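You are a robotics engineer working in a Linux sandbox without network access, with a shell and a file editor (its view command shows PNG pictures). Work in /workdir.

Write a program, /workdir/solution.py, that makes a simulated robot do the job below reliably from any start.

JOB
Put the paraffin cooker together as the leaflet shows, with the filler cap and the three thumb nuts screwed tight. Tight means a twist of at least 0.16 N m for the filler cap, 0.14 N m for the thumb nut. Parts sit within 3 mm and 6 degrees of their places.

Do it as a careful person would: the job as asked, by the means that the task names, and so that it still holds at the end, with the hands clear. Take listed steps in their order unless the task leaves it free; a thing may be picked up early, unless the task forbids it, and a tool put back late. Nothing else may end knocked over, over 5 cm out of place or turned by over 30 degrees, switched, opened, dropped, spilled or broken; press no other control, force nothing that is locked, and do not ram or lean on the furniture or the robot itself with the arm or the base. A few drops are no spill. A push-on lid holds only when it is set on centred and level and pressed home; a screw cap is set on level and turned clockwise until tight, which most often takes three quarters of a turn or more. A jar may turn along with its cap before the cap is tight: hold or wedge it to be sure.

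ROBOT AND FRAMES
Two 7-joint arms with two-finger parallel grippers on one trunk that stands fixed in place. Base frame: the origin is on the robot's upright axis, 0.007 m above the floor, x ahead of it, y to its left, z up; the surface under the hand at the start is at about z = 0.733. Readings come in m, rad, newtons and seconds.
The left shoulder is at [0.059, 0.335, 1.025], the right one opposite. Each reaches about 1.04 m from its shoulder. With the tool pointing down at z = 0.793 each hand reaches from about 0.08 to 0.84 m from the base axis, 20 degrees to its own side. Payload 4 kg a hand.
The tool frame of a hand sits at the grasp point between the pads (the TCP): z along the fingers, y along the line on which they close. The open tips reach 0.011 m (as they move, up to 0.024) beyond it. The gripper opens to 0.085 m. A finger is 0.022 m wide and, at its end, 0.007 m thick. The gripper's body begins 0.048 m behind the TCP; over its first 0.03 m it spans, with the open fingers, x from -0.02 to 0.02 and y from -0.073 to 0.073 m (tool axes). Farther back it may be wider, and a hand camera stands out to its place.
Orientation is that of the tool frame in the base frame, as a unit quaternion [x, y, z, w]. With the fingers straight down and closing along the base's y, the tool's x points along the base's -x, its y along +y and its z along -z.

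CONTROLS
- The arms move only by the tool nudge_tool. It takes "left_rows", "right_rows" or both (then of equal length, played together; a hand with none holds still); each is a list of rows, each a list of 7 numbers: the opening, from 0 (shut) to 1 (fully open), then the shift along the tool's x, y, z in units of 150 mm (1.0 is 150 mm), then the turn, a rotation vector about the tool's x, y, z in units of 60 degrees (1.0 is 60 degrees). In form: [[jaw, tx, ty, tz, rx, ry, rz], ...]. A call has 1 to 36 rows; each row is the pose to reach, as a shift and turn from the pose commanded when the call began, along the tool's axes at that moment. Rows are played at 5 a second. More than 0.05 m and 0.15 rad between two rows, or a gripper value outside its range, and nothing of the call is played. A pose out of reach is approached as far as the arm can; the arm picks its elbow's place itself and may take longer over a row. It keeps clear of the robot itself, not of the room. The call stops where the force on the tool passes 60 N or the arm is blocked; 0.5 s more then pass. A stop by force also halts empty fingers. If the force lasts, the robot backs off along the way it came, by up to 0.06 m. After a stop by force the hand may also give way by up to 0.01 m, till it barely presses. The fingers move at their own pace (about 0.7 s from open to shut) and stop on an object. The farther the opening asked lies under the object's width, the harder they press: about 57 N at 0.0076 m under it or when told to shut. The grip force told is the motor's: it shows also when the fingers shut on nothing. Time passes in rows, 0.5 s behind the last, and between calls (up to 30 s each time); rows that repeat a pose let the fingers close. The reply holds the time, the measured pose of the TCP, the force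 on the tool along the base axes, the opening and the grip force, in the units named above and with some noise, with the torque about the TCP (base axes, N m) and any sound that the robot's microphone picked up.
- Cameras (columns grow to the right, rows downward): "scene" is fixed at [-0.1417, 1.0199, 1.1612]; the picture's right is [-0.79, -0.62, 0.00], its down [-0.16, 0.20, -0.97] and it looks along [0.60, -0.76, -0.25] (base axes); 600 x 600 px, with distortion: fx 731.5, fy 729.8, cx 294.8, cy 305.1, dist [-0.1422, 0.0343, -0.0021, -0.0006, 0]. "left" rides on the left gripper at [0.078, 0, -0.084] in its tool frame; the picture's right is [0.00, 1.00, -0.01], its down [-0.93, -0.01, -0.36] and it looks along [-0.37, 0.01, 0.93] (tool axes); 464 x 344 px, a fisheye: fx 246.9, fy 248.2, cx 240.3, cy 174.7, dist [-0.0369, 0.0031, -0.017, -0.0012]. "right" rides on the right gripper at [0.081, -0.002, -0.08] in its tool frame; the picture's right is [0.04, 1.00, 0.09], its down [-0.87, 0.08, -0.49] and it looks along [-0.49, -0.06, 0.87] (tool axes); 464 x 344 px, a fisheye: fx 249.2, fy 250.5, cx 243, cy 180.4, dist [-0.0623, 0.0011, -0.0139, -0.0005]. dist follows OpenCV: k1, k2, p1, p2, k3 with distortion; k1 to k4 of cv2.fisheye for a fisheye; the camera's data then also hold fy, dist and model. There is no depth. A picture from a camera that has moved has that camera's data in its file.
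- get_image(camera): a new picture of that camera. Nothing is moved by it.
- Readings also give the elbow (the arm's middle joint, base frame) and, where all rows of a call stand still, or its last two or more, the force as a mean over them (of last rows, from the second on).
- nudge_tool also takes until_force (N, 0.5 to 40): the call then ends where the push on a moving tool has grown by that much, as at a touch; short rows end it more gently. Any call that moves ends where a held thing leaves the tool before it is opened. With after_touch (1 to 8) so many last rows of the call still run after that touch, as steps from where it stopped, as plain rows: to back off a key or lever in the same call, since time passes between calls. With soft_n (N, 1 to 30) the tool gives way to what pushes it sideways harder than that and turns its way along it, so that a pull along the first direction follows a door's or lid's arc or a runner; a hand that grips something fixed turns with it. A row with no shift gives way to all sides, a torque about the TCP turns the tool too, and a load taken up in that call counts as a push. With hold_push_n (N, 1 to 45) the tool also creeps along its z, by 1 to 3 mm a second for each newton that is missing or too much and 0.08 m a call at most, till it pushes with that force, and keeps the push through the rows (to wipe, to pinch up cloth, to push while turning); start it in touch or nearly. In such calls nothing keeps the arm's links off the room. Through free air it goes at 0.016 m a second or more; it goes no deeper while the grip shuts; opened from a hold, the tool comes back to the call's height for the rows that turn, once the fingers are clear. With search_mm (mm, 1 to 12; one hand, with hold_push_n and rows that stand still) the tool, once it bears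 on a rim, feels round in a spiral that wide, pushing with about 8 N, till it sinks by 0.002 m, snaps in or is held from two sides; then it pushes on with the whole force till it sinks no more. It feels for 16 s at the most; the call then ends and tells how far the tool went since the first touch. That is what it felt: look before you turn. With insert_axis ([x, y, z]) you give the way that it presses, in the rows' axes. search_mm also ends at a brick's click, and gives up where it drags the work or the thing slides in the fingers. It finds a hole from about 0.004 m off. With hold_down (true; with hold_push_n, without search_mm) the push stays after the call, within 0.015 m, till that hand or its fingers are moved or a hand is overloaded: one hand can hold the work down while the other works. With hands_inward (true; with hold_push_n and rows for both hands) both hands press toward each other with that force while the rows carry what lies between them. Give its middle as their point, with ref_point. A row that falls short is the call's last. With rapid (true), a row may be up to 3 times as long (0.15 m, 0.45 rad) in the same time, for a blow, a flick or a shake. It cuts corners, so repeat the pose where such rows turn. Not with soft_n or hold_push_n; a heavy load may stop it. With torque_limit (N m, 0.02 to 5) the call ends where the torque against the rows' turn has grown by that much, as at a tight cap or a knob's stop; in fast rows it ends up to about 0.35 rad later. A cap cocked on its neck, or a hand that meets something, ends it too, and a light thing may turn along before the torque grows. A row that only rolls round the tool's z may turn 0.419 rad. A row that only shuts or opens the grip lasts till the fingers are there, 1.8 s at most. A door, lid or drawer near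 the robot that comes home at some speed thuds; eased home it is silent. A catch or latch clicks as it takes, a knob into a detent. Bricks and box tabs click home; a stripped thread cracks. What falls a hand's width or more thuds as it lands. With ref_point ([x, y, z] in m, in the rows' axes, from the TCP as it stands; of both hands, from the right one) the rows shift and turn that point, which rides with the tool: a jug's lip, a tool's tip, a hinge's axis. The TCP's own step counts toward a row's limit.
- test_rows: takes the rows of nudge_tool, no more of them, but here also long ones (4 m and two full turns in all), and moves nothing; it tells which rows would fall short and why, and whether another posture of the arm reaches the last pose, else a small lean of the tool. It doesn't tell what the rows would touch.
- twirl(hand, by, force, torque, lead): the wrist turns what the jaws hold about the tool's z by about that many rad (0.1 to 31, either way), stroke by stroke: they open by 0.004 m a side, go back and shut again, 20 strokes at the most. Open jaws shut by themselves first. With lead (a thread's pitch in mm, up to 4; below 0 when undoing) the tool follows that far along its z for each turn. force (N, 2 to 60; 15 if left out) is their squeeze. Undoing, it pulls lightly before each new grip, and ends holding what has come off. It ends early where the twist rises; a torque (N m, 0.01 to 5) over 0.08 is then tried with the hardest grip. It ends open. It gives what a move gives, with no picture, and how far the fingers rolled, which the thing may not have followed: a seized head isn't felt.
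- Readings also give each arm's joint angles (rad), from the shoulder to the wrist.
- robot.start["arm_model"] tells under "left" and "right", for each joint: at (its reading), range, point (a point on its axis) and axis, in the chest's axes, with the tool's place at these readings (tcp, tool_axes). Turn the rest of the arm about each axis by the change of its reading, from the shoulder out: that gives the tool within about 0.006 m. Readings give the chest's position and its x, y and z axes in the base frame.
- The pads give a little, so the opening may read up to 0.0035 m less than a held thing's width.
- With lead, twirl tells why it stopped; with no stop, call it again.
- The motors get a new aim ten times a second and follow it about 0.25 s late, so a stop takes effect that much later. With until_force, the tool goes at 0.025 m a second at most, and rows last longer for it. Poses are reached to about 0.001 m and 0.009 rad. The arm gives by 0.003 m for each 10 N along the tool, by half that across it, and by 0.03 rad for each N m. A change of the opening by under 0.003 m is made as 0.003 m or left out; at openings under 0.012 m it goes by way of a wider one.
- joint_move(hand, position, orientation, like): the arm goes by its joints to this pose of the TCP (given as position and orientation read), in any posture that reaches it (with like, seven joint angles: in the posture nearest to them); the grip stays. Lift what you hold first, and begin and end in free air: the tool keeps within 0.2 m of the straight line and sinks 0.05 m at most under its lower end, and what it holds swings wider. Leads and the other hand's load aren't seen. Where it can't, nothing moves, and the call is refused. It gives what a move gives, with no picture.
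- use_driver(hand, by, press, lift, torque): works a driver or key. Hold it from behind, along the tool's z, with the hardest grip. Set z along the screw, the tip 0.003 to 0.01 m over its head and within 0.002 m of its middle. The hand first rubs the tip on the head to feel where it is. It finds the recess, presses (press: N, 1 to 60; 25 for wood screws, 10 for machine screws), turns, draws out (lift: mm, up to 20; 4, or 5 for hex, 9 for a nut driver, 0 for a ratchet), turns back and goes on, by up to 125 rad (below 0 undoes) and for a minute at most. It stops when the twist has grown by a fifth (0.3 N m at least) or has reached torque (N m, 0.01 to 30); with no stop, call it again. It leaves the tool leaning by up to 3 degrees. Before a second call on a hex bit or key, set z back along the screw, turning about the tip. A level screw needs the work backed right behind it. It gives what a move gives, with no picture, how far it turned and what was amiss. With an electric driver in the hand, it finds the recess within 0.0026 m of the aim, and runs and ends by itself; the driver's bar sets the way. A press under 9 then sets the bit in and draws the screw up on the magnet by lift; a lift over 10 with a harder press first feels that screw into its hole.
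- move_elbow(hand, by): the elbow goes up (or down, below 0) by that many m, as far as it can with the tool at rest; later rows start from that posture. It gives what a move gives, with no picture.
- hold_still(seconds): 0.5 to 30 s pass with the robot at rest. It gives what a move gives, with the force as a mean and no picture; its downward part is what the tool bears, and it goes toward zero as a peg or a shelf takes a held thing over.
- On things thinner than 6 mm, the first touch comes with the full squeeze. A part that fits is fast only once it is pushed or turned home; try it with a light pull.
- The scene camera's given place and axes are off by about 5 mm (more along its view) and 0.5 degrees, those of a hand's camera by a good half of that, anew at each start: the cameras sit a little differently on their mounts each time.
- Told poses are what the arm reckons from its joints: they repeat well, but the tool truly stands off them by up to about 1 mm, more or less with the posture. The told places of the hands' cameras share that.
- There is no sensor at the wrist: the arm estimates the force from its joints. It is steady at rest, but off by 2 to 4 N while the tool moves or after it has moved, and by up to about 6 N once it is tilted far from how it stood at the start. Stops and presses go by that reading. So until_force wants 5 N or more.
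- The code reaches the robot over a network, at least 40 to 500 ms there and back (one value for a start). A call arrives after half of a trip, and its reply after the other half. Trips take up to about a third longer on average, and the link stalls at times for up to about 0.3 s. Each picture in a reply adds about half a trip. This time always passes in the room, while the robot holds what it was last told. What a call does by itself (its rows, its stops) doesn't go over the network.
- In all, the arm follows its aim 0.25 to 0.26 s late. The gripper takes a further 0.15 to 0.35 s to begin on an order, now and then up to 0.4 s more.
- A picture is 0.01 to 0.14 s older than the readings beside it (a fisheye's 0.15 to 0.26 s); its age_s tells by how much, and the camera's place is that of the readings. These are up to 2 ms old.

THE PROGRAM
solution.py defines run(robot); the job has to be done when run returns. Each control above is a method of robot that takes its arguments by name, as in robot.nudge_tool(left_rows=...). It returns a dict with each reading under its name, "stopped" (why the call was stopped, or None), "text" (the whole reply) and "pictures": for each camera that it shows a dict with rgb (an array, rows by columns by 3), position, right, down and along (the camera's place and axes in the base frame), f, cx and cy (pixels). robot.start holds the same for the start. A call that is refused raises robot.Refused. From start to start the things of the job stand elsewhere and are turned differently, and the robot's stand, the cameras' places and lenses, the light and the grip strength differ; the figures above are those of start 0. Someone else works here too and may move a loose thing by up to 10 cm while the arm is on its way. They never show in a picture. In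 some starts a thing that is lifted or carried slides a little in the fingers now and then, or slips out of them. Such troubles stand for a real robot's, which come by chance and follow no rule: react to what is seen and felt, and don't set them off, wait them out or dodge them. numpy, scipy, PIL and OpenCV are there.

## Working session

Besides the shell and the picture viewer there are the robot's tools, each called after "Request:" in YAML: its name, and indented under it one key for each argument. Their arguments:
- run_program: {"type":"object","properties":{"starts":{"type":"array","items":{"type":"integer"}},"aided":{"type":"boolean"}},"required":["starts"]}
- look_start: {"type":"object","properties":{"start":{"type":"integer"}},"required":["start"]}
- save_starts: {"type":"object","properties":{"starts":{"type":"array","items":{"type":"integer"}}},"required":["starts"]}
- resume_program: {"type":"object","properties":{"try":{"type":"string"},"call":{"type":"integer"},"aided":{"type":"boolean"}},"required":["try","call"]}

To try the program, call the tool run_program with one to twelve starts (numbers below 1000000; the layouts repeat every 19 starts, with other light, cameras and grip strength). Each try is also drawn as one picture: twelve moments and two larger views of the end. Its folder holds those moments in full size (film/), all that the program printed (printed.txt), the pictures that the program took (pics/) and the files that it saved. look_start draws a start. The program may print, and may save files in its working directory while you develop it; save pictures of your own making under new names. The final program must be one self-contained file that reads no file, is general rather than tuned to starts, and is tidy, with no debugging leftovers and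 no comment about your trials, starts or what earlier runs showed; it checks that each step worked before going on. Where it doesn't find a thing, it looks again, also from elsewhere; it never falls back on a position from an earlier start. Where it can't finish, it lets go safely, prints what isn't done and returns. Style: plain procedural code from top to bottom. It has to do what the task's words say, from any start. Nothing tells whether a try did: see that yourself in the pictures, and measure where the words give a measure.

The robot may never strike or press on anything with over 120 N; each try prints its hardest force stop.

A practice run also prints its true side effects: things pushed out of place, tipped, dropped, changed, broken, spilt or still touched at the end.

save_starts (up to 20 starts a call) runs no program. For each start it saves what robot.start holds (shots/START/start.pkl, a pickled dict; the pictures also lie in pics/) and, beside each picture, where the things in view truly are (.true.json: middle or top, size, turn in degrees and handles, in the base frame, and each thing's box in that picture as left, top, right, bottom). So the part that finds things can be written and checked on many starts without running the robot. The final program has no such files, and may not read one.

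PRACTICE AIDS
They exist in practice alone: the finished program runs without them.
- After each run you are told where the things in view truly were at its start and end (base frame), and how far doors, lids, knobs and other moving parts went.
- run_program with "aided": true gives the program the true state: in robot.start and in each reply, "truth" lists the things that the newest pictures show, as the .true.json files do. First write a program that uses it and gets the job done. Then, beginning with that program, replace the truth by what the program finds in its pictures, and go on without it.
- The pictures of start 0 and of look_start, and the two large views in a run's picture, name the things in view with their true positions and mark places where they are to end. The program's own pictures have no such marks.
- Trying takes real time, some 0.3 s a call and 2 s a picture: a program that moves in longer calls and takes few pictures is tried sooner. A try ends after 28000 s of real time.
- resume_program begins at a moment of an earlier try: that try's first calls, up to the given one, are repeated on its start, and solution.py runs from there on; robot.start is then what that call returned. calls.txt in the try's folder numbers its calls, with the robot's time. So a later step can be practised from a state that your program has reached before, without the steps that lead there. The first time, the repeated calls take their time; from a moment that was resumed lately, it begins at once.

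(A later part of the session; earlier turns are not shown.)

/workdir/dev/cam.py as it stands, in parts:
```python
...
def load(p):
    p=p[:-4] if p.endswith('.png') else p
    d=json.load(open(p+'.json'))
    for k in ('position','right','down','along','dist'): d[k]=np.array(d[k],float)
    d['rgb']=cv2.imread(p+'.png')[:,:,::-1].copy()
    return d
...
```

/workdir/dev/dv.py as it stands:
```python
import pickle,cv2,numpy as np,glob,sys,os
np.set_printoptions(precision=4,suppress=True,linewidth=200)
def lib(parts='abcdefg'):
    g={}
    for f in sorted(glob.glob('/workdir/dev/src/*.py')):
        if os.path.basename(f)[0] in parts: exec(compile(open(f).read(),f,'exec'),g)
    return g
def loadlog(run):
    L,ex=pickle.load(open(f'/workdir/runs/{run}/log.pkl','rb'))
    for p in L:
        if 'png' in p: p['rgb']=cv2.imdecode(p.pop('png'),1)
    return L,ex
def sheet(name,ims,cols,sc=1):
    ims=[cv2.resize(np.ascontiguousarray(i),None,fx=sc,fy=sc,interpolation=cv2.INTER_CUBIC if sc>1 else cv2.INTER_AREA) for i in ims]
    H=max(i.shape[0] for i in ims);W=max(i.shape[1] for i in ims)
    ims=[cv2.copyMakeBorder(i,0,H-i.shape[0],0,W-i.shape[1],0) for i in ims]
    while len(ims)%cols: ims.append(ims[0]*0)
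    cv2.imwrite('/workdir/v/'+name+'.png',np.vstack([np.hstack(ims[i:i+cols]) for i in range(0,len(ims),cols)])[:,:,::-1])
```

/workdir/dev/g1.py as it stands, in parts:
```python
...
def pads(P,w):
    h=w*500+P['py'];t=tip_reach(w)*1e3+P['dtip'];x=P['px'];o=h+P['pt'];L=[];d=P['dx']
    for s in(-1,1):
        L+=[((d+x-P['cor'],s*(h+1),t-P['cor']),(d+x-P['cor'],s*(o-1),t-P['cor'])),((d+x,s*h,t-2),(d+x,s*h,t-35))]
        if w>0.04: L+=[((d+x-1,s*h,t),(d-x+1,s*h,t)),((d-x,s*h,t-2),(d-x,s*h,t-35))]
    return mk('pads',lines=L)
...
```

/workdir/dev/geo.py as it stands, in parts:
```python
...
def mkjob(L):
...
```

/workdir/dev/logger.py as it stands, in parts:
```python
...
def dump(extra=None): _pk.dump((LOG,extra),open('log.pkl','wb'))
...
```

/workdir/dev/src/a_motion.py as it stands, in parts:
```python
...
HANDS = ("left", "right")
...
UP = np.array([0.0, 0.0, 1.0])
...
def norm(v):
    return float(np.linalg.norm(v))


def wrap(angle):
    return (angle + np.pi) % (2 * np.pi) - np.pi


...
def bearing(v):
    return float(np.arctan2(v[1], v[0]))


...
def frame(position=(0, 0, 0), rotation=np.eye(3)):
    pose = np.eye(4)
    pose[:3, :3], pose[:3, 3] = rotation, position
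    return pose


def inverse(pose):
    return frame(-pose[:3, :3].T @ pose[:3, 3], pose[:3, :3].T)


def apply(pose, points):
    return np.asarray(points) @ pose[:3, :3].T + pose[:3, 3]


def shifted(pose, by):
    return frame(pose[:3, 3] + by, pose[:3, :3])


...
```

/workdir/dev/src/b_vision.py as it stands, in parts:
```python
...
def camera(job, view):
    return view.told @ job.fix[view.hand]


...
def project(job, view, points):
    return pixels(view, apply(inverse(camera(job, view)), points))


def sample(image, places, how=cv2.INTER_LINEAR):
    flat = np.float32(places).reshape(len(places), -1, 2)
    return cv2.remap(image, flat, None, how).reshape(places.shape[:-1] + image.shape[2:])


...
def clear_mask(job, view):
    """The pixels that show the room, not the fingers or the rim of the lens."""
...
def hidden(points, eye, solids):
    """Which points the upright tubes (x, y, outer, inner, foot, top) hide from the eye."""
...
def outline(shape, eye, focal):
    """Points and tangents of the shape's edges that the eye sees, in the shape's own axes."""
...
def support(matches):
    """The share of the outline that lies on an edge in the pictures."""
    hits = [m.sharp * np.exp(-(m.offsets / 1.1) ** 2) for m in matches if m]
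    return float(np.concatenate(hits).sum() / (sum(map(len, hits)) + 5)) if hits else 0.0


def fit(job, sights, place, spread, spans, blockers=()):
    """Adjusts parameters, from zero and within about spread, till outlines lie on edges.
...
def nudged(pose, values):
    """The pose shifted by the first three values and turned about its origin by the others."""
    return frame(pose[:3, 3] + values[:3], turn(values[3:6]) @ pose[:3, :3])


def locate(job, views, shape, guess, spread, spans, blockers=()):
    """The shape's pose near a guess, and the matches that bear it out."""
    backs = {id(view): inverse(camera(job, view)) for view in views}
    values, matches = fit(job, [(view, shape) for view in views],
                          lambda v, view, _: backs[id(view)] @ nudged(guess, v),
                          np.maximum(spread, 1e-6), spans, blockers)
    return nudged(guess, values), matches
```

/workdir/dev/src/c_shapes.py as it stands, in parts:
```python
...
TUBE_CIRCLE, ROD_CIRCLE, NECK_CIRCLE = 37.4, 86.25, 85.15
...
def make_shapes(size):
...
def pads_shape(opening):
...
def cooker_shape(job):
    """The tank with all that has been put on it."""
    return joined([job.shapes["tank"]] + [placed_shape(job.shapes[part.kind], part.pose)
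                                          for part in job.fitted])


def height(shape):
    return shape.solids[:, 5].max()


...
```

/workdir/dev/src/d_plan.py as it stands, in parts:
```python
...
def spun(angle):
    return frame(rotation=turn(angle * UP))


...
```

Request:
run_program:
  starts: [19,21,22,23,24,25,26,27,28,34,36,37]
  aided: true

```text
start 19: the program ran to its end; ended at 165 s after 90 calls; force stops 0; side effects: none; picture: runs/014_start19/film.png
truly, at the start (base frame, m): paraffin cooker tank middle [0.644, 0.046, 0.814], turned 7.0 degrees; wick middle [0.64, -0.202, 0.752], turned -90.0 degrees; wick middle [0.626, -0.405, 0.752], turned 96.0 degrees; wick middle [0.573, -0.392, 0.752], turned -31.0 degrees; wick middle [0.61, -0.171, 0.752], turned -165.0 degrees; wick middle [0.422, -0.112, 0.752], turned 111.0 degrees; wick middle [0.658, -0.331, 0.752], turned 21.0 degrees; narrow burner sleeve middle [0.48, -0.101, 0.772], turned -88.0 degrees; wide burner sleeve middle [0.878, -0.129, 0.772], turned 108.0 degrees; cooker chimney middle [0.757, -0.386, 0.774], turned -166.0 degrees; flame spreader middle [0.616, -0.25, 0.745], turned -117.0 degrees; pot stand middle [0.607, 0.298, 0.746], turned 171.0 degrees; spacer middle [0.42, 0.342, 0.787], turned -1.0 degrees; spacer middle [0.424, 0.284, 0.787], turned 26.0 degrees; spacer middle [0.459, 0.254, 0.787], turned 61.0 degrees; filler cap middle [0.466, -0.026, 0.74], turned -142.0 degrees
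truly, at the end (base frame, m): paraffin cooker tank middle [0.644, 0.046, 0.814], turned 7.0 degrees; wick middle [0.64, -0.202, 0.752], turned -90.0 degrees; wick middle [0.626, -0.405, 0.752], turned 96.0 degrees; wick middle [0.573, -0.392, 0.752], turned -31.0 degrees; wick middle [0.61, -0.171, 0.752], turned -165.0 degrees; wick middle [0.422, -0.112, 0.752], turned 111.0 degrees; wick middle [0.658, -0.331, 0.752], turned 21.0 degrees; narrow burner sleeve middle [0.48, -0.101, 0.772], turned -88.0 degrees; wide burner sleeve middle [0.878, -0.129, 0.772], turned 108.0 degrees; cooker chimney middle [0.757, -0.386, 0.774], turned -166.0 degrees; flame spreader middle [0.616, -0.25, 0.745], turned -117.0 degrees; pot stand middle [0.607, 0.298, 0.746], turned 171.0 degrees; spacer middle [0.42, 0.342, 0.787], turned -1.0 degrees; spacer middle [0.424, 0.284, 0.787], turned 26.0 degrees; spacer middle [0.459, 0.254, 0.787], turned 61.0 degrees; filler cap middle [0.466, -0.026, 0.74], turned -142.0 degrees

start 21: the program ran to its end; ended at 114 s after 90 calls; force stops 0; side effects: none; picture: runs/014_start21/film.png
truly, at the start (base frame, m): paraffin cooker tank middle [0.567, -0.024, 0.832], turned -118.0 degrees; wick middle [0.37, -0.136, 0.767], turned 109.0 degrees; wick middle [0.339, -0.359, 0.767], turned 96.0 degrees; wick middle [0.342, -0.272, 0.767], turned -107.0 degrees; wick middle [0.502, -0.163, 0.767], turned 9.0 degrees; wick middle [0.362, -0.193, 0.767], turned -116.0 degrees; wick middle [0.484, -0.283, 0.767], turned -67.0 degrees; narrow burner sleeve middle [0.758, -0.327, 0.788], turned 155.0 degrees; wide burner sleeve middle [0.57, -0.445, 0.788], turned 117.0 degrees; cooker chimney middle [0.774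, -0.191, 0.789], turned 64.0 degrees; flame spreader middle [0.651, -0.35, 0.76], turned -4.0 degrees; pot stand middle [0.679, 0.405, 0.761], turned -73.0 degrees; spacer middle [0.537, 0.33, 0.803], turned -76.0 degrees; spacer middle [0.542, 0.282, 0.803], turned 82.0 degrees; spacer middle [0.508, 0.264, 0.803], turned -68.0 degrees; filler cap middle [0.387, -0.423, 0.755], turned 20.0 degrees
truly, at the end (base frame, m): paraffin cooker tank middle [0.567, -0.024, 0.832], turned -118.0 degrees; wick middle [0.37, -0.136, 0.767], turned 109.0 degrees; wick middle [0.339, -0.359, 0.767], turned 96.0 degrees; wick middle [0.342, -0.272, 0.767], turned -107.0 degrees; wick middle [0.502, -0.163, 0.767], turned 9.0 degrees; wick middle [0.362, -0.193, 0.767], turned -116.0 degrees; wick middle [0.484, -0.283, 0.767], turned -67.0 degrees; narrow burner sleeve middle [0.758, -0.327, 0.788], turned 155.0 degrees; wide burner sleeve middle [0.57, -0.445, 0.788], turned 117.0 degrees; cooker chimney middle [0.774, -0.191, 0.789], turned 64.0 degrees; flame spreader middle [0.651, -0.35, 0.76], turned -4.0 degrees; pot stand middle [0.679, 0.405, 0.761], turned -73.0 degrees; spacer middle [0.537, 0.33, 0.803], turned -76.0 degrees; spacer middle [0.542, 0.282, 0.803], turned 82.0 degrees; spacer middle [0.508, 0.264, 0.803], turned -68.0 degrees; filler cap middle [0.387, -0.423, 0.755], turned 20.0 degrees

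start 22: the program ran to its end; ended at 141 s after 90 calls; force stops 0; side effects: none; picture: runs/014_start22/film.png
truly, at the start (base frame, m): paraffin cooker tank middle [0.681, -0.063, 0.828], turned -110.0 degrees; wick middle [0.429, -0.576, 0.765], turned 4.0 degrees; wick middle [0.522, -0.352, 0.765], turned 16.0 degrees; wick middle [0.523, -0.079, 0.765], turned 57.0 degrees; wick middle [0.476, -0.16, 0.765], turned 65.0 degrees; wick middle [0.557, -0.245, 0.765], turned -58.0 degrees; wick middle [0.416, -0.342, 0.765], turned 138.0 degrees; narrow burner sleeve middle [0.623, -0.267, 0.785], turned -167.0 degrees; wide burner sleeve middle [0.829, -0.336, 0.785], turned 123.0 degrees; cooker chimney middle [0.616, -0.522, 0.787], turned 108.0 degrees; flame spreader middle [0.51, -0.544, 0.758], turned -122.0 degrees; pot stand middle [0.8, 0.247, 0.759], turned -17.0 degrees; spacer middle [0.556, 0.287, 0.8], turned -123.0 degrees; spacer middle [0.536, 0.267, 0.8], turned 152.0 degrees; spacer middle [0.547, 0.236, 0.8], turned -23.0 degrees; filler cap middle [0.582, -0.349, 0.753], turned 157.0 degrees
truly, at the end (base frame, m): paraffin cooker tank middle [0.681, -0.063, 0.828], turned -110.0 degrees; wick middle [0.429, -0.576, 0.765], turned 4.0 degrees; wick middle [0.522, -0.352, 0.765], turned 16.0 degrees; wick middle [0.523, -0.079, 0.765], turned 57.0 degrees; wick middle [0.476, -0.16, 0.765], turned 65.0 degrees; wick middle [0.557, -0.245, 0.765], turned -58.0 degrees; wick middle [0.416, -0.342, 0.765], turned 138.0 degrees; narrow burner sleeve middle [0.623, -0.267, 0.785], turned -167.0 degrees; wide burner sleeve middle [0.829, -0.336, 0.785], turned 123.0 degrees; cooker chimney middle [0.616, -0.522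, 0.787], turned 108.0 degrees; flame spreader middle [0.51, -0.544, 0.758], turned -122.0 degrees; pot stand middle [0.8, 0.247, 0.759], turned -17.0 degrees; spacer middle [0.556, 0.287, 0.8], turned -123.0 degrees; spacer middle [0.536, 0.267, 0.8], turned 152.0 degrees; spacer middle [0.547, 0.236, 0.8], turned -23.0 degrees; filler cap middle [0.582, -0.349, 0.753], turned 157.0 degrees

start 23: the program ran to its end; ended at 123 s after 90 calls; force stops 0; side effects: none; picture: runs/014_start23/film.png
truly, at the start (base frame, m): paraffin cooker tank middle [0.708, 0.06, 0.817], turned -89.0 degrees; wick middle [0.704, -0.244, 0.752], turned 96.0 degrees; wick middle [0.65, -0.21, 0.752], turned 118.0 degrees; wick middle [0.488, 0.129, 0.752], turned -73.0 degrees; wick middle [0.687, -0.067, 0.752], turned 72.0 degrees; wick middle [0.631, -0.119, 0.752], turned -18.0 degrees; wick middle [0.634, -0.274, 0.752], turned 98.0 degrees; narrow burner sleeve middle [0.537, 0.029, 0.773], turned 96.0 degrees; wide burner sleeve middle [0.818, -0.163, 0.773], turned 127.0 degrees; cooker chimney middle [0.826, -0.392, 0.774], turned -137.0 degrees; flame spreader middle [0.703, -0.356, 0.744], turned -143.0 degrees; pot stand middle [0.648, 0.466, 0.746], turned -156.0 degrees; spacer middle [0.5, 0.408, 0.788], turned -129.0 degrees; spacer middle [0.5, 0.371, 0.788], turned -33.0 degrees; spacer middle [0.509, 0.316, 0.788], turned -118.0 degrees; filler cap middle [0.684, -0.162, 0.739], turned -59.0 degrees
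truly, at the end (base frame, m): paraffin cooker tank middle [0.708, 0.06, 0.817], turned -89.0 degrees; wick middle [0.704, -0.244, 0.752], turned 96.0 degrees; wick middle [0.65, -0.21, 0.752], turned 118.0 degrees; wick middle [0.488, 0.129, 0.752], turned -73.0 degrees; wick middle [0.687, -0.067, 0.752], turned 72.0 degrees; wick middle [0.631, -0.119, 0.752], turned -18.0 degrees; wick middle [0.634, -0.274, 0.752], turned 98.0 degrees; narrow burner sleeve middle [0.537, 0.029, 0.773], turned 96.0 degrees; wide burner sleeve middle [0.818, -0.163, 0.773], turned 127.0 degrees; cooker chimney middle [0.826, -0.392, 0.774], turned -137.0 degrees; flame spreader middle [0.703, -0.356, 0.744], turned -143.0 degrees; pot stand middle [0.648, 0.466, 0.746], turned -156.0 degrees; spacer middle [0.5, 0.408, 0.788], turned -129.0 degrees; spacer middle [0.5, 0.371, 0.788], turned -33.0 degrees; spacer middle [0.509, 0.316, 0.788], turned -118.0 degrees; filler cap middle [0.684, -0.162, 0.739], turned -59.0 degrees

start 24: the program ran to its end; ended at 121 s after 90 calls; force stops 0; side effects: none; picture: runs/014_start24/film.png
truly, at the start (base frame, m): paraffin cooker tank middle [0.669, 0.074, 0.827], turned -94.0 degrees; wick middle [0.818, 0.036, 0.764], turned -28.0 degrees; wick middle [0.623, -0.34, 0.764], turned -70.0 degrees; wick middle [0.579, -0.317, 0.764], turned 59.0 degrees; wick middle [0.695, -0.12, 0.764], turned 76.0 degrees; wick middle [0.469, 0.016, 0.764], turned 170.0 degrees; wick middle [0.471, -0.243, 0.764], turned 11.0 degrees; narrow burner sleeve middle [0.625, -0.066, 0.784], turned -2.0 degrees; wide burner sleeve middle [0.805, -0.099, 0.784], turned 166.0 degrees; cooker chimney middle [0.898, -0.317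, 0.786], turned -167.0 degrees; flame spreader middle [0.643, -0.235, 0.756], turned 35.0 degrees; pot stand middle [0.683, 0.306, 0.758], turned 180.0 degrees; spacer middle [0.475, 0.48, 0.799], turned 142.0 degrees; spacer middle [0.486, 0.435, 0.799], turned 17.0 degrees; spacer middle [0.483, 0.376, 0.799], turned 174.0 degrees; filler cap middle [0.617, -0.144, 0.752], turned 61.0 degrees
truly, at the end (base frame, m): paraffin cooker tank middle [0.669, 0.074, 0.827], turned -94.0 degrees; wick middle [0.818, 0.036, 0.764], turned -28.0 degrees; wick middle [0.623, -0.34, 0.764], turned -70.0 degrees; wick middle [0.579, -0.317, 0.764], turned 59.0 degrees; wick middle [0.695, -0.12, 0.764], turned 76.0 degrees; wick middle [0.469, 0.016, 0.764], turned 170.0 degrees; wick middle [0.471, -0.243, 0.764], turned 11.0 degrees; narrow burner sleeve middle [0.625, -0.066, 0.784], turned -2.0 degrees; wide burner sleeve middle [0.805, -0.099, 0.784], turned 166.0 degrees; cooker chimney middle [0.898, -0.317, 0.786], turned -167.0 degrees; flame spreader middle [0.643, -0.235, 0.756], turned 35.0 degrees; pot stand middle [0.683, 0.306, 0.758], turned 180.0 degrees; spacer middle [0.475, 0.48, 0.799], turned 142.0 degrees; spacer middle [0.486, 0.435, 0.799], turned 17.0 degrees; spacer middle [0.483, 0.376, 0.799], turned 174.0 degrees; filler cap middle [0.617, -0.144, 0.752], turned 61.0 degrees

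start 25: the program ran to its end; ended at 117 s after 90 calls; force stops 0; side effects: none; picture: runs/014_start25/film.png
truly, at the start (base frame, m): paraffin cooker tank middle [0.663, -0.069, 0.829], turned 83.0 degrees; wick middle [0.518, -0.481, 0.762], turned 177.0 degrees; wick middle [0.42, -0.097, 0.762], turned -98.0 degrees; wick middle [0.505, -0.377, 0.762], turned -3.0 degrees; wick middle [0.747, -0.222, 0.762], turned -79.0 degrees; wick middle [0.529, -0.171, 0.762], turned -23.0 degrees; wick middle [0.362, -0.291, 0.762], turned 46.0 degrees; narrow burner sleeve middle [0.521, 0.057, 0.784], turned -53.0 degrees; wide burner sleeve middle [0.597, -0.502, 0.784], turned -31.0 degrees; cooker chimney middle [0.684, -0.314, 0.785], turned -19.0 degrees; flame spreader middle [0.545, -0.286, 0.754], turned -19.0 degrees; pot stand middle [0.708, 0.171, 0.756], turned 91.0 degrees; spacer middle [0.582, 0.392, 0.799], turned -132.0 degrees; spacer middle [0.547, 0.347, 0.799], turned -125.0 degrees; spacer middle [0.542, 0.288, 0.799], turned -136.0 degrees; filler cap middle [0.355, -0.337, 0.749], turned -111.0 degrees
truly, at the end (base frame, m): paraffin cooker tank middle [0.663, -0.069, 0.829], turned 83.0 degrees; wick middle [0.518, -0.481, 0.762], turned 177.0 degrees; wick middle [0.42, -0.097, 0.762], turned -98.0 degrees; wick middle [0.505, -0.377, 0.762], turned -3.0 degrees; wick middle [0.747, -0.222, 0.762], turned -79.0 degrees; wick middle [0.529, -0.171, 0.762], turned -23.0 degrees; wick middle [0.362, -0.291, 0.762], turned 46.0 degrees; narrow burner sleeve middle [0.521, 0.057, 0.784], turned -53.0 degrees; wide burner sleeve middle [0.597, -0.502, 0.784], turned -31.0 degrees; cooker chimney middle [0.684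, -0.314, 0.785], turned -19.0 degrees; flame spreader middle [0.545, -0.286, 0.754], turned -19.0 degrees; pot stand middle [0.708, 0.171, 0.756], turned 91.0 degrees; spacer middle [0.582, 0.392, 0.799], turned -132.0 degrees; spacer middle [0.547, 0.347, 0.799], turned -125.0 degrees; spacer middle [0.542, 0.288, 0.799], turned -136.0 degrees; filler cap middle [0.355, -0.337, 0.749], turned -111.0 degrees

start 26: the program ran to its end; ended at 153 s after 90 calls; force stops 0; side effects: none; picture: runs/014_start26/film.png
truly, at the start (base frame, m): paraffin cooker tank middle [0.711, -0.044, 0.818], turned -106.0 degrees; wick middle [0.557, -0.359, 0.755], turned -70.0 degrees; wick middle [0.58, -0.192, 0.755], turned 179.0 degrees; wick middle [0.553, -0.003, 0.755], turned 69.0 degrees; wick middle [0.712, -0.416, 0.755], turned 153.0 degrees; wick middle [0.452, -0.511, 0.755], turned -141.0 degrees; wick middle [0.543, -0.178, 0.755], turned 129.0 degrees; narrow burner sleeve middle [0.48, -0.074, 0.775], turned -132.0 degrees; wide burner sleeve middle [0.811, -0.464, 0.775], turned 65.0 degrees; cooker chimney middle [0.795, -0.247, 0.777], turned 168.0 degrees; flame spreader middle [0.672, -0.206, 0.748], turned -59.0 degrees; pot stand middle [0.775, 0.199, 0.749], turned -31.0 degrees; spacer middle [0.569, 0.272, 0.79], turned 0.0 degrees; spacer middle [0.565, 0.228, 0.79], turned 158.0 degrees; spacer middle [0.542, 0.199, 0.79], turned 136.0 degrees; filler cap middle [0.628, -0.271, 0.743], turned 177.0 degrees
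truly, at the end (base frame, m): paraffin cooker tank middle [0.711, -0.044, 0.818], turned -106.0 degrees; wick middle [0.557, -0.359, 0.755], turned -70.0 degrees; wick middle [0.58, -0.192, 0.755], turned 179.0 degrees; wick middle [0.553, -0.003, 0.755], turned 69.0 degrees; wick middle [0.712, -0.416, 0.755], turned 153.0 degrees; wick middle [0.452, -0.511, 0.755], turned -141.0 degrees; wick middle [0.543, -0.178, 0.755], turned 129.0 degrees; narrow burner sleeve middle [0.48, -0.074, 0.775], turned -132.0 degrees; wide burner sleeve middle [0.811, -0.464, 0.775], turned 65.0 degrees; cooker chimney middle [0.795, -0.247, 0.777], turned 168.0 degrees; flame spreader middle [0.672, -0.206, 0.748], turned -59.0 degrees; pot stand middle [0.775, 0.199, 0.749], turned -31.0 degrees; spacer middle [0.569, 0.272, 0.79], turned 0.0 degrees; spacer middle [0.565, 0.228, 0.79], turned 158.0 degrees; spacer middle [0.542, 0.199, 0.79], turned 136.0 degrees; filler cap middle [0.628, -0.271, 0.743], turned 177.0 degrees

start 27: the program ran to its end; ended at 111 s after 90 calls; force stops 0; side effects: none; picture: runs/014_start27/film.png
truly, at the start (base frame, m): paraffin cooker tank middle [0.616, -0.162, 0.835], turned -86.0 degrees; wick middle [0.477, -0.295, 0.768], turned -172.0 degrees; wick middle [0.455, -0.155, 0.768], turned 177.0 degrees; wick middle [0.534, -0.49, 0.768], turned -86.0 degrees; wick middle [0.383, -0.596, 0.768], turned 127.0 degrees; wick middle [0.413, -0.566, 0.768], turned -131.0 degrees; wick middle [0.382, -0.234, 0.768], turned 146.0 degrees; narrow burner sleeve middle [0.789, -0.266, 0.789], turned 177.0 degrees; wide burner sleeve middle [0.639, -0.54, 0.789], turned -75.0 degrees; cooker chimney middle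 [0.604, -0.368, 0.791], turned 94.0 degrees; flame spreader middle [0.477, -0.434, 0.76], turned -116.0 degrees; pot stand middle [0.731, 0.175, 0.762], turned 86.0 degrees; spacer middle [0.533, 0.237, 0.805], turned 64.0 degrees; spacer middle [0.54, 0.189, 0.805], turned 0.0 degrees; spacer middle [0.518, 0.16, 0.805], turned -162.0 degrees; filler cap middle [0.501, 0.036, 0.767], turned 170.0 degrees
truly, at the end (base frame, m): paraffin cooker tank middle [0.616, -0.162, 0.835], turned -86.0 degrees; wick middle [0.477, -0.295, 0.768], turned -172.0 degrees; wick middle [0.455, -0.155, 0.768], turned 177.0 degrees; wick middle [0.534, -0.49, 0.768], turned -86.0 degrees; wick middle [0.383, -0.596, 0.768], turned 127.0 degrees; wick middle [0.413, -0.566, 0.768], turned -131.0 degrees; wick middle [0.382, -0.234, 0.768], turned 146.0 degrees; narrow burner sleeve middle [0.789, -0.266, 0.789], turned 177.0 degrees; wide burner sleeve middle [0.639, -0.54, 0.789], turned -75.0 degrees; cooker chimney middle [0.604, -0.368, 0.791], turned 94.0 degrees; flame spreader middle [0.477, -0.434, 0.76], turned -116.0 degrees; pot stand middle [0.731, 0.175, 0.762], turned 86.0 degrees; spacer middle [0.533, 0.237, 0.805], turned 64.0 degrees; spacer middle [0.54, 0.189, 0.805], turned 0.0 degrees; spacer middle [0.518, 0.16, 0.805], turned -162.0 degrees; filler cap middle [0.501, 0.036, 0.767], turned 170.0 degrees

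start 28: the program ran to its end; ended at 113 s after 90 calls; force stops 0; side effects: none; picture: runs/014_start28/film.png
truly, at the start (base frame, m): paraffin cooker tank middle [0.472, -0.017, 0.821], turned -8.0 degrees; wick middle [0.295, -0.15, 0.754], turned -103.0 degrees; wick middle [0.3, -0.005, 0.754], turned -91.0 degrees; wick middle [0.462, -0.397, 0.754], turned -161.0 degrees; wick middle [0.555, -0.529, 0.754], turned 83.0 degrees; wick middle [0.477, -0.222, 0.754], turned -41.0 degrees; wick middle [0.297, -0.232, 0.754], turned 146.0 degrees; narrow burner sleeve middle [0.4, -0.551, 0.775], turned -169.0 degrees; wide burner sleeve middle [0.62, -0.446, 0.775], turned -13.0 degrees; cooker chimney middle [0.64, -0.232, 0.777], turned 86.0 degrees; flame spreader middle [0.502, -0.318, 0.746], turned -89.0 degrees; pot stand middle [0.551, 0.304, 0.747], turned 171.0 degrees; spacer middle [0.332, 0.324, 0.791], turned 10.0 degrees; spacer middle [0.316, 0.282, 0.791], turned -51.0 degrees; spacer middle [0.348, 0.23, 0.791], turned -173.0 degrees; filler cap middle [0.416, -0.218, 0.741], turned -14.0 degrees
truly, at the end (base frame, m): paraffin cooker tank middle [0.472, -0.017, 0.821], turned -8.0 degrees; wick middle [0.295, -0.15, 0.754], turned -103.0 degrees; wick middle [0.3, -0.005, 0.754], turned -91.0 degrees; wick middle [0.462, -0.397, 0.754], turned -161.0 degrees; wick middle [0.555, -0.529, 0.754], turned 83.0 degrees; wick middle [0.477, -0.222, 0.754], turned -41.0 degrees; wick middle [0.297, -0.232, 0.754], turned 146.0 degrees; narrow burner sleeve middle [0.4, -0.551, 0.775], turned -169.0 degrees; wide burner sleeve middle [0.62, -0.446, 0.775], turned -13.0 degrees; cooker chimney middle [0.64,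 -0.232, 0.777], turned 86.0 degrees; flame spreader middle [0.502, -0.318, 0.746], turned -89.0 degrees; pot stand middle [0.551, 0.304, 0.747], turned 171.0 degrees; spacer middle [0.332, 0.324, 0.791], turned 10.0 degrees; spacer middle [0.316, 0.282, 0.791], turned -51.0 degrees; spacer middle [0.348, 0.23, 0.791], turned -173.0 degrees; filler cap middle [0.416, -0.218, 0.741], turned -14.0 degrees

start 34: the program ran to its end; ended at 123 s after 90 calls; force stops 0; side effects: none; picture: runs/014_start34/film.png
truly, at the start (base frame, m): paraffin cooker tank middle [0.611, -0.024, 0.826], turned -91.0 degrees; wick middle [0.553, -0.351, 0.762], turned -170.0 degrees; wick middle [0.488, -0.327, 0.762], turned -90.0 degrees; wick middle [0.442, -0.321, 0.762], turned -31.0 degrees; wick middle [0.658, -0.345, 0.762], turned -110.0 degrees; wick middle [0.519, -0.335, 0.762], turned 104.0 degrees; wick middle [0.386, -0.075, 0.762], turned -141.0 degrees; narrow burner sleeve middle [0.498, -0.217, 0.783], turned -55.0 degrees; wide burner sleeve middle [0.635, -0.413, 0.783], turned -96.0 degrees; cooker chimney middle [0.621, -0.262, 0.784], turned 85.0 degrees; flame spreader middle [0.386, -0.476, 0.755], turned 166.0 degrees; pot stand middle [0.718, 0.324, 0.756], turned 4.0 degrees; spacer middle [0.534, 0.366, 0.798], turned -42.0 degrees; spacer middle [0.528, 0.334, 0.798], turned 48.0 degrees; spacer middle [0.503, 0.318, 0.798], turned -81.0 degrees; filler cap middle [0.738, -0.334, 0.75], turned 93.0 degrees
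truly, at the end (base frame, m): paraffin cooker tank middle [0.611, -0.024, 0.826], turned -91.0 degrees; wick middle [0.553, -0.351, 0.762], turned -170.0 degrees; wick middle [0.488, -0.327, 0.762], turned -90.0 degrees; wick middle [0.442, -0.321, 0.762], turned -31.0 degrees; wick middle [0.519, -0.335, 0.762], turned 104.0 degrees; wick middle [0.386, -0.075, 0.762], turned -141.0 degrees; narrow burner sleeve middle [0.498, -0.217, 0.783], turned -55.0 degrees; wide burner sleeve middle [0.635, -0.413, 0.783], turned -96.0 degrees; cooker chimney middle [0.621, -0.262, 0.784], turned 85.0 degrees; flame spreader middle [0.386, -0.476, 0.755], turned 166.0 degrees; pot stand middle [0.718, 0.324, 0.756], turned 4.0 degrees; spacer middle [0.534, 0.366, 0.798], turned -42.0 degrees; spacer middle [0.528, 0.334, 0.798], turned 48.0 degrees; spacer middle [0.503, 0.318, 0.798], turned -81.0 degrees; filler cap middle [0.738, -0.334, 0.75], turned 93.0 degrees; thumb nut middle [0.392, -0.004, 0.749], turned 94.0 degrees

start 36: the program ran to its end; ended at 125 s after 90 calls; force stops 0; side effects: none; picture: runs/014_start36/film.png
truly, at the start (base frame, m): paraffin cooker tank middle [0.572, 0.072, 0.836], turned 22.0 degrees; wick middle [0.564, -0.23, 0.769], turned -125.0 degrees; wick middle [0.539, -0.158, 0.769], turned -112.0 degrees; wick middle [0.605, -0.259, 0.769], turned 158.0 degrees; wick middle [0.421, 0.156, 0.769], turned 56.0 degrees; wick middle [0.41, -0.158, 0.776], turned 90.0 degrees; wick middle [0.524, -0.32, 0.769], turned -130.0 degrees; narrow burner sleeve middle [0.596, -0.147, 0.79], turned 82.0 degrees; wide burner sleeve middle [0.671, -0.291, 0.79], turned -82.0 degrees; cooker chimney middle [0.74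, -0.119, 0.792], turned -114.0 degrees; flame spreader middle [0.688, -0.463, 0.761], turned 8.0 degrees; pot stand middle [0.55, 0.333, 0.762], turned -84.0 degrees; spacer middle [0.387, 0.454, 0.806], turned 19.0 degrees; spacer middle [0.383, 0.412, 0.806], turned -62.0 degrees; spacer middle [0.397, 0.376, 0.806], turned -133.0 degrees; filler cap middle [0.486, -0.1, 0.756], turned 30.0 degrees
truly, at the end (base frame, m): paraffin cooker tank middle [0.572, 0.072, 0.836], turned 22.0 degrees; wick middle [0.564, -0.23, 0.769], turned -125.0 degrees; wick middle [0.539, -0.158, 0.769], turned -112.0 degrees; wick middle [0.605, -0.259, 0.769], turned 158.0 degrees; wick middle [0.421, 0.156, 0.769], turned 56.0 degrees; wick middle [0.41, -0.158, 0.776], turned 90.0 degrees; wick middle [0.524, -0.32, 0.769], turned -130.0 degrees; narrow burner sleeve middle [0.596, -0.147, 0.79], turned 82.0 degrees; wide burner sleeve middle [0.671, -0.291, 0.79], turned -82.0 degrees; cooker chimney middle [0.74, -0.119, 0.792], turned -114.0 degrees; flame spreader middle [0.688, -0.463, 0.761], turned 8.0 degrees; pot stand middle [0.55, 0.333, 0.762], turned -84.0 degrees; spacer middle [0.387, 0.454, 0.806], turned 19.0 degrees; spacer middle [0.383, 0.412, 0.806], turned -62.0 degrees; spacer middle [0.397, 0.376, 0.806], turned -133.0 degrees; filler cap middle [0.486, -0.1, 0.756], turned 30.0 degrees

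start 37: the program ran to its end; ended at 116 s after 90 calls; force stops 0; side effects: none; picture: runs/014_start37/film.png
truly, at the start (base frame, m): paraffin cooker tank middle [0.465, 0.171, 0.826], turned 109.0 degrees; wick middle [0.299, 0.367, 0.763], turned 110.0 degrees; wick middle [0.541, -0.289, 0.763], turned -54.0 degrees; wick middle [0.639, -0.081, 0.763], turned 7.0 degrees; wick middle [0.545, -0.165, 0.763], turned 26.0 degrees; wick middle [0.74, -0.15, 0.763], turned 8.0 degrees; wick middle [0.601, -0.194, 0.763], turned 66.0 degrees; narrow burner sleeve middle [0.484, 0.02, 0.783], turned -88.0 degrees; wide burner sleeve middle [0.767, -0.061, 0.783], turned -158.0 degrees; cooker chimney middle [0.73, 0.119, 0.784], turned -76.0 degrees; flame spreader middle [0.563, -0.001, 0.755], turned 43.0 degrees; pot stand middle [0.495, 0.551, 0.757], turned 15.0 degrees; spacer middle [0.317, 0.529, 0.797], turned -125.0 degrees; spacer middle [0.315, 0.493, 0.797], turned 129.0 degrees; spacer middle [0.332, 0.466, 0.797], turned -101.0 degrees; filler cap middle [0.654, -0.155, 0.751], turned 169.0 degrees
truly, at the end (base frame, m): paraffin cooker tank middle [0.465, 0.171, 0.826], turned 109.0 degrees; wick middle [0.299, 0.367, 0.763], turned 110.0 degrees; wick middle [0.541, -0.289, 0.763], turned -54.0 degrees; wick middle [0.639, -0.081, 0.763], turned 7.0 degrees; wick middle [0.545, -0.165, 0.763], turned 26.0 degrees; wick middle [0.74, -0.15, 0.763], turned 8.0 degrees; wick middle [0.601, -0.194, 0.763], turned 66.0 degrees; narrow burner sleeve middle [0.484, 0.02, 0.783], turned -88.0 degrees; wide burner sleeve middle [0.767, -0.061, 0.783], turned -158.0 degrees; cooker chimney middle [0.73, 0.119, 0.784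], turned -76.0 degrees; flame spreader middle [0.563, -0.001, 0.755], turned 43.0 degrees; pot stand middle [0.495, 0.551, 0.757], turned 15.0 degrees; spacer middle [0.317, 0.529, 0.797], turned -125.0 degrees; spacer middle [0.315, 0.493, 0.797], turned 129.0 degrees; spacer middle [0.332, 0.466, 0.797], turned -101.0 degrees; filler cap middle [0.654, -0.155, 0.751], turned 169.0 degrees
```

```bash
cd /workdir/dev; cat > t.py <<'E'
from dv import *
TR={}
for s in (19,21,22,23,24,25,26,27,28,34,36,37):
    L,ex=loadlog(f'014_start{s}')
    T={}
    for t in ex+[t for q in L for t in q['truth'] or []]: T[(t['name'],round(t['centre'][0]*100),round(t['centre'][1]*100))]=t
    TR[s]=list(T.values())
    print(s,[(t['name'][:5],*t['centre'],)+((t['yaw'],t['tilt'],t['size']) if 'nut' not in t['name'] else ()) for t in T.values() if not any(k in t['name'] for k in('tank','sleeve','chim','spread','stand','spacer','cap')) and t['name']!='wick'])
    if s==34: sheet('a',[L[i]['rgb'] for i in (23,29,30,35,36,38,40,16)],4,1)
pickle.dump(TR,open('TR.pkl','wb'))
E
python t.py
```

```text
19 []
21 []
22 []
23 []
24 []
25 []
26 []
27 []
28 []
34 [('thumb', 0.392, -0.004, 0.749)]
36 []
37 []
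```

View /workdir/v/a.png

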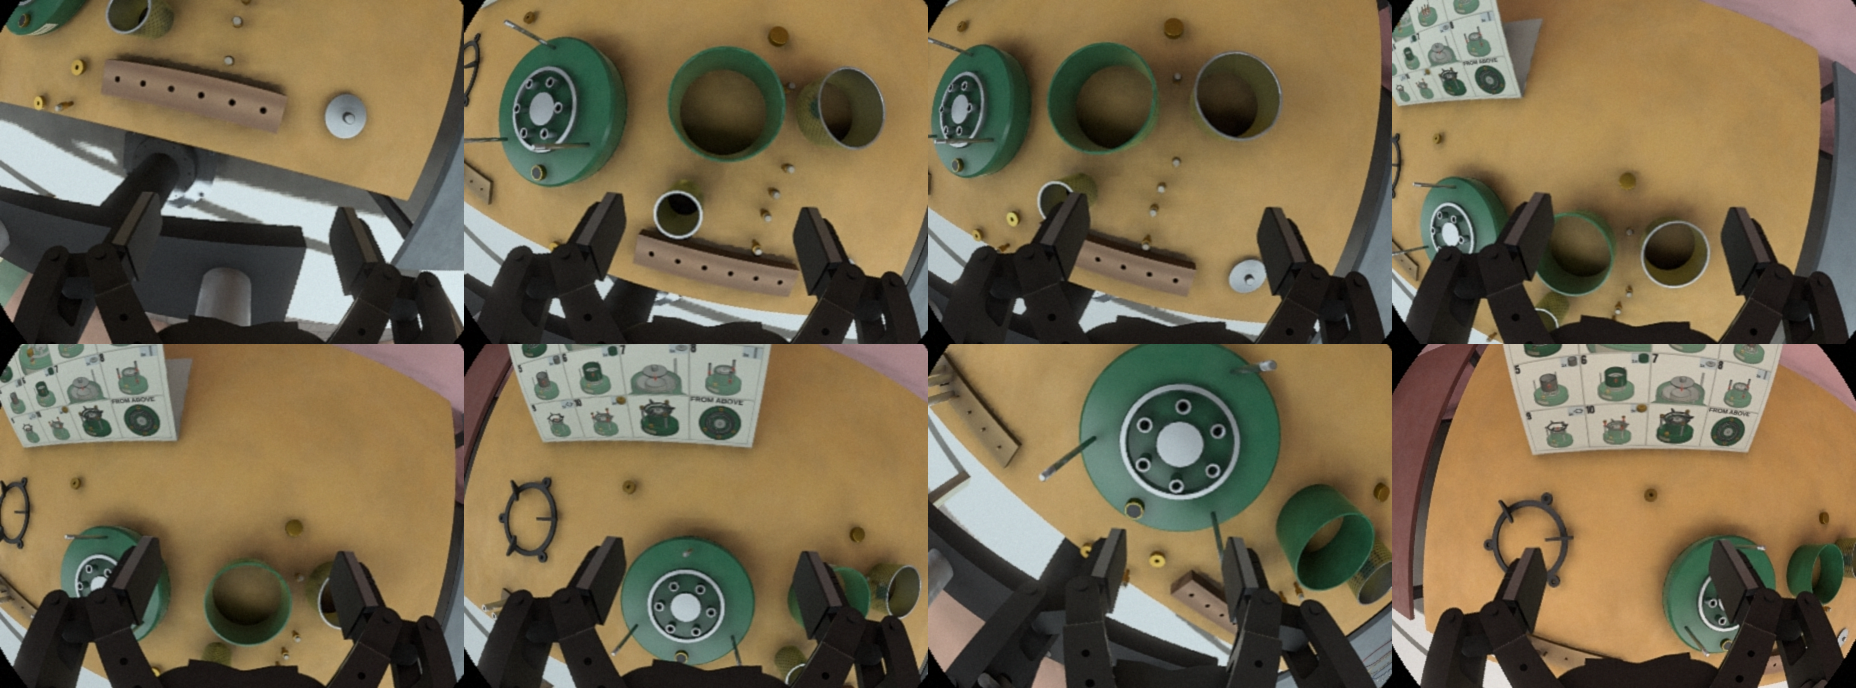

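```bash
cd /workdir/dev; cat > src/e_find.py <<'E'


# ---------------------------------------------------------------- finding things

CELL, COARSE = 0.0015, 8
MAP_CORNER, MAP_BLOCKS = np.array([0.12, -0.84]), np.array([92, 140])


def top_view(job, view, z, low, high):
    """A picture laid onto the level z between two blocks of the map, and how squarely it sees each cell."""
    blocks = np.mgrid[low[0]:high[0], low[1]:high[1]].transpose(1, 2, 0)
    points = np.insert(MAP_CORNER + CELL * (COARSE * (blocks + 0.5) - 0.5), 2, z, axis=2)
    ray = camera(job, view)[:3, 3] - points
    worth = ray[..., 2:] ** 4 / np.linalg.norm(ray, axis=2, keepdims=True) ** 6
    fine = cv2.resize(np.float32(np.dstack([project(job, view, points), worth])), None, fx=COARSE, fy=COARSE)
    places = fine[..., :2].copy()
    return sample(view.image, places), fine[..., 2] * sample(clear_mask(job, view), places, cv2.INTER_NEAREST)


def edge_map(job, views, z):
    """The edges on which the views agree at the level z, as complex numbers of twice their direction."""
    edges, weights = np.zeros(MAP_BLOCKS * COARSE, np.complex64), np.full(MAP_BLOCKS * COARSE, 2.0, np.float32)
    for view in views:
        eye = camera(job, view)[:3, 3]
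        low, high = (np.clip((eye[:2] + side * (eye[2] - z) - MAP_CORNER) // (CELL * COARSE), 0, MAP_BLOCKS)
                     .astype(int) for side in (-0.9, 0.9))
        if (high > low).all():
            image, worth = top_view(job, view, z, low, high)
            dx, dy = (cv2.Sobel(image, -1, *order, scale=1 / 8) for order in ((0, 1), (1, 0)))
            xx, yy, xy, light = (cv2.transform(term, np.ones((1, 3))) for term in (dx * dx, dy * dy, dx * dy, image))
            window = tuple(slice(a, b) for a, b in zip(low * COARSE, high * COARSE))
            edges[window] += (xx - yy + 2j * xy) * (worth / (xx + yy + (3 + 0.012 * light) ** 2))
            weights[window] += worth
    return edges / weights


def likely_poses(job, views, shape, rests, count, maps):
    """The poses, among shifted copies of the resting poses, whose outline best suits the edge maps."""
    scores = []
    for rest in rests:
        points, tangents = outline(shape, apply(inverse(rest), rest[:3, 3] + 0.3 * UP), 700)
        points, tangents = apply(rest, points), tangents @ rest[:3, :3].T
        levels = np.round(points[:, 2] / 0.006).astype(int)
        cells = np.round(points[:, :2] / CELL).astype(int)
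        half = np.abs(cells).max()
        score = np.zeros(MAP_BLOCKS * COARSE, np.float32)
        for level in np.unique(levels):
            if level not in maps:
                maps[level] = edge_map(job, views, level * 0.006)
            kernel, own = np.zeros((2 * half + 1,) * 2, complex), levels == level
            np.add.at(kernel, tuple((cells[own] + half).T), -(tangents[own] @ (1, 1j, 0)) ** 2 / len(points))
            for half_of in (np.real, np.imag):
                score += cv2.filter2D(half_of(maps[level]).copy(), -1, half_of(kernel).copy())
        scores.append(score)
    best, which = np.max(scores, axis=0), np.argmax(scores, axis=0)
    peaks = np.argwhere((best == cv2.dilate(best, np.ones((13, 13)))) & (best > 0.04))
    peaks = peaks[np.argsort(-best[tuple(peaks.T)])[:count]]
    return [shifted(rests[which[tuple(peak)]], np.append(MAP_CORNER + CELL * peak, 0)) for peak in peaks]


def best_views(job, views, point, blockers=(), count=4):
    """The views that show a point from nearest by."""
    def shows(view):
        return (sample(clear_mask(job, view), project(job, view, point[None]), cv2.INTER_NEAREST)[0]
                and not hidden(point[None], camera(job, view)[:3, 3], blockers)[0])
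    return sorted(filter(shows, views), key=lambda view: norm((view.told[:3, 3] - point) * (2, 2, 1)))[:count]


def search_tank(job, views, levels):
    """The tank's pose, wherever the views show it, and how well they bear it out."""
    shape, found = cooker_shape(job), [(0.0, job.tank)]
    for guess in likely_poses(job, views, shape, [frame(z * UP) for z in levels], 2, {}):
        near = best_views(job, views, guess[:3, 3] + 0.1 * UP, count=2)
        tries = [locate(job, near, shape, guess @ spun(angle), (0.004, 0.004, 0.006, 0, 0, 0.06), (4, 3, 2))
                 for angle in np.radians(range(0, 120, 8))]
        pose = max(tries, key=lambda result: support(result[1]))[0]
        near = best_views(job, views, pose[:3, 3] + 0.1 * UP, count=5)
        pose, matches = locate(job, near, shape, pose, (0.003, 0.003, 0.005, 0, 0, 0.03), (3, 2))
        neck = neck_shape(job)
        turned = [pose @ spun(angle) for angle in np.radians((0, 120, 240))]
        found.append((support(matches), max(turned, key=lambda p: support(locate(
            job, near, neck, p, (0.001, 0.001, 0.001, 0, 0, 0), (2,))[1]))))
    return max(found, key=lambda result: result[0])


def calibrate(job, views):
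    """Fits the tank's pose and size, and how the cameras truly sit, to views of the tank and the pads."""
    number = {id(view): i for i, view in enumerate(views)}

    def fix(values, hand):
        return nudged(job.fix[hand], values[7 + 6 * HANDS.index(hand):])

    def place(values, view, shape):
        if shape.name == "pads":
            return inverse(job.mount[view.hand] @ fix(values, view.hand))
        tank = shifted(nudged(job.tank, values), values[19 + 3 * number[id(view)]:][:3])
        tank[:3, :3] *= 1 + values[6]
        return inverse(view.told @ fix(values, view.hand)) @ tank

    spread = ([0.005] * 3 + [1e-6, 1e-6, 0.03, 0.025] + ([0.003] * 3 + [0.006] * 3) * 2
              + [0.0002] * 3 * len(views))
    sights = [(view, shape) for view in views for shape in (job.shapes["tank"], pads_shape(view.opening))]
    values, matches = fit(job, sights, place, spread, (7, 6, 5, 4, 3, 2, 2, 1.5))
    job.tank, job.size = nudged(job.tank, values), job.size * (1 + values[6])
    job.fix = {hand: fix(values, hand) for hand in HANDS}
    job.shapes = make_shapes(job.size)
    return support(matches[::2])
E
python - <<'E'
p='/workdir/dev/src/c_shapes.py'; s=open(p).read()
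s=s.replace('''def height(shape):''','''def neck_shape(job):
    """The filler neck or its cap alone: all that tells the tank's three sides apart."""
    shape = cooker_shape(job)
    shape.rings, shape.walls = (rows[np.hypot(rows[:, 0] - NECK_CIRCLE * job.size / 1000, rows[:, 1]) < 0.005]
                                for rows in (shape.rings, shape.walls))
    shape.lines = shape.lines[:0]
    return shape


def height(shape):''')
open(p,'w').write(s)
E
cat > d1.py <<'E'
from geo import *
import time
TR=pickle.load(open('TR.pkl','rb'))
for s in map(int,sys.argv[1:]):
    L,ex=loadlog(f'014_start{s}'); job=mkjob(L); job.size=1.0; job.shapes=make_shapes(1.0); job.fitted=[]; job.tank=frame([0.6,0,0.74])
    V=[v for v in job.views if v.tag=='survey']; t=[t for t in TR[s] if 'tank' in t['name']][0]
    def err(p): return np.r_[(p[:2,3]-t['centre'][:2])*1e3,(p[2,3]-t['foot_top_z'][0])*1e3,np.degrees(wrap(bearing(p[:3,0])-np.radians(t['yaw']-90)))].round(1)
    t0=time.time(); q,job.tank=search_tank(job,V,np.arange(0.722,0.76,0.006)); e0=err(job.tank); t1=time.time()
    q2=calibrate(job,[v for v in job.views if v.tag=='roll'])
    print(s,round(q,2),e0,round(q2,2),err(job.tank),round(job.size,3),round((t['size'][0]+t['size'][2])/0.3802,3),[(job.fix[h][:3,3]*1e3).round(1) for h in HANDS],round(t1-t0,1),round(time.time()-t1,1),flush=True)
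    pickle.dump((job.tank,job.size,job.fix),open(f'cal{s}.pkl','wb'))
E
export OMP_NUM_THREADS=1 OPENBLAS_NUM_THREADS=1; python d1.py 19 21 22 23 24 25 > /tmp/o1 2>&1 & python d1.py 26 27 28 34 36 37 > /tmp/o2 2>&1; wait; cat /tmp/o1 /tmp/o2
```

```text
19 0.4 [  1.1   4.6 -16.3  59.9] 0.68 [-1.3  0.6  2.5 59.8] 0.949 0.963 [array([ 2.5, -0.4, -2.2]), array([ 0.1, -0. ,  6.7])] 12.6 0.5
21 0.69 [ 1.  -1.1  1.1 -0.5] 0.82 [ 0.7 -0.   0.4 -0.3] 1.001 0.999 [array([-3.4,  1.8, -1.2]), array([-0.6,  0.6,  0.6])] 12.9 0.6
22 0.51 [ 3.3  1.1 -1.5 -1. ] 0.79 [-0.2 -0.1  0.6 -0.2] 0.978 0.981 [array([ 0.8, -1.1,  1.7]), array([-1. ,  2.8,  2.6])] 12.8 0.5
23 0.55 [-1.9  1.   2.9 -1. ] 0.76 [-1.3  0.8  3.2 -0.2] 1.007 1.013 [array([-2.3,  1.8, -1.4]), array([ 0.8, -0.5,  7.4])] 12.4 0.6
24 0.48 [ 2.   0.8 -0.8 -0.4] 0.79 [ 0.1  0.6  0.8 -0. ] 0.979 0.981 [array([ 1.8, -0.1,  2.6]), array([0.9, 1.2, 3.7])] 12.3 0.6
25 0.34 [ 1.9  0.7  8.3 -0.7] 0.71 [-0.5  0.2  1.1 -0.1] 1.037 1.039 [array([ 1.6, -0.5,  4.9]), array([ 0.7,  3.2, -3.3])] 12.0 0.5
26 0.38 [ 0.1 -0.3 -9.5 -0.4] 0.75 [ 1.   0.4 -2.  -0.2] 0.978 0.973 [array([1.2, 2.4, 4.7]), array([-2.3, -0.5, -1.8])] 12.7 0.6
27 0.41 [-2.7  5.   8.4  0. ] 0.78 [0.3 0.  0.2 0.2] 1.033 1.034 [array([ 0. , -0.6,  0.5]), array([ 1.2, -2.2, -1.1])] 13.0 0.6
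28 0.45 [-0.   2.  11.8 -0.5] 0.82 [-0.2  0.3  0.5 -0.4] 1.038 1.039 [array([-1.9,  1.9, -1. ]), array([ 2.1,  2.9, -1.6])] 12.9 0.6
34 0.63 [  1.2  -1.6  -3.5 179.8] 0.69 [  0.8  -0.5  -0.9 179.7] 1.001 0.999 [array([-0.9,  1.4, -1.2]), array([-1.4, -0.7, -3. ])] 12.5 0.6
36 0.32 [   3.4    4.4    8.4 -179.9] 0.7 [ -0.5  -0.5   0.7 179.9] 1.036 1.039 [array([ 1.9,  3.6, -1.3]), array([ 0.8, -0.3,  0.1])] 12.1 0.6
37 0.42 [  1.9   5.2  -4.7 116.8] 0.78 [ -0.9   0.1   4.4 119.7] 0.954 0.971 [array([2.8, 1.3, 2.8]), array([1.9, 2. , 4.9])] 12.4 0.6
```

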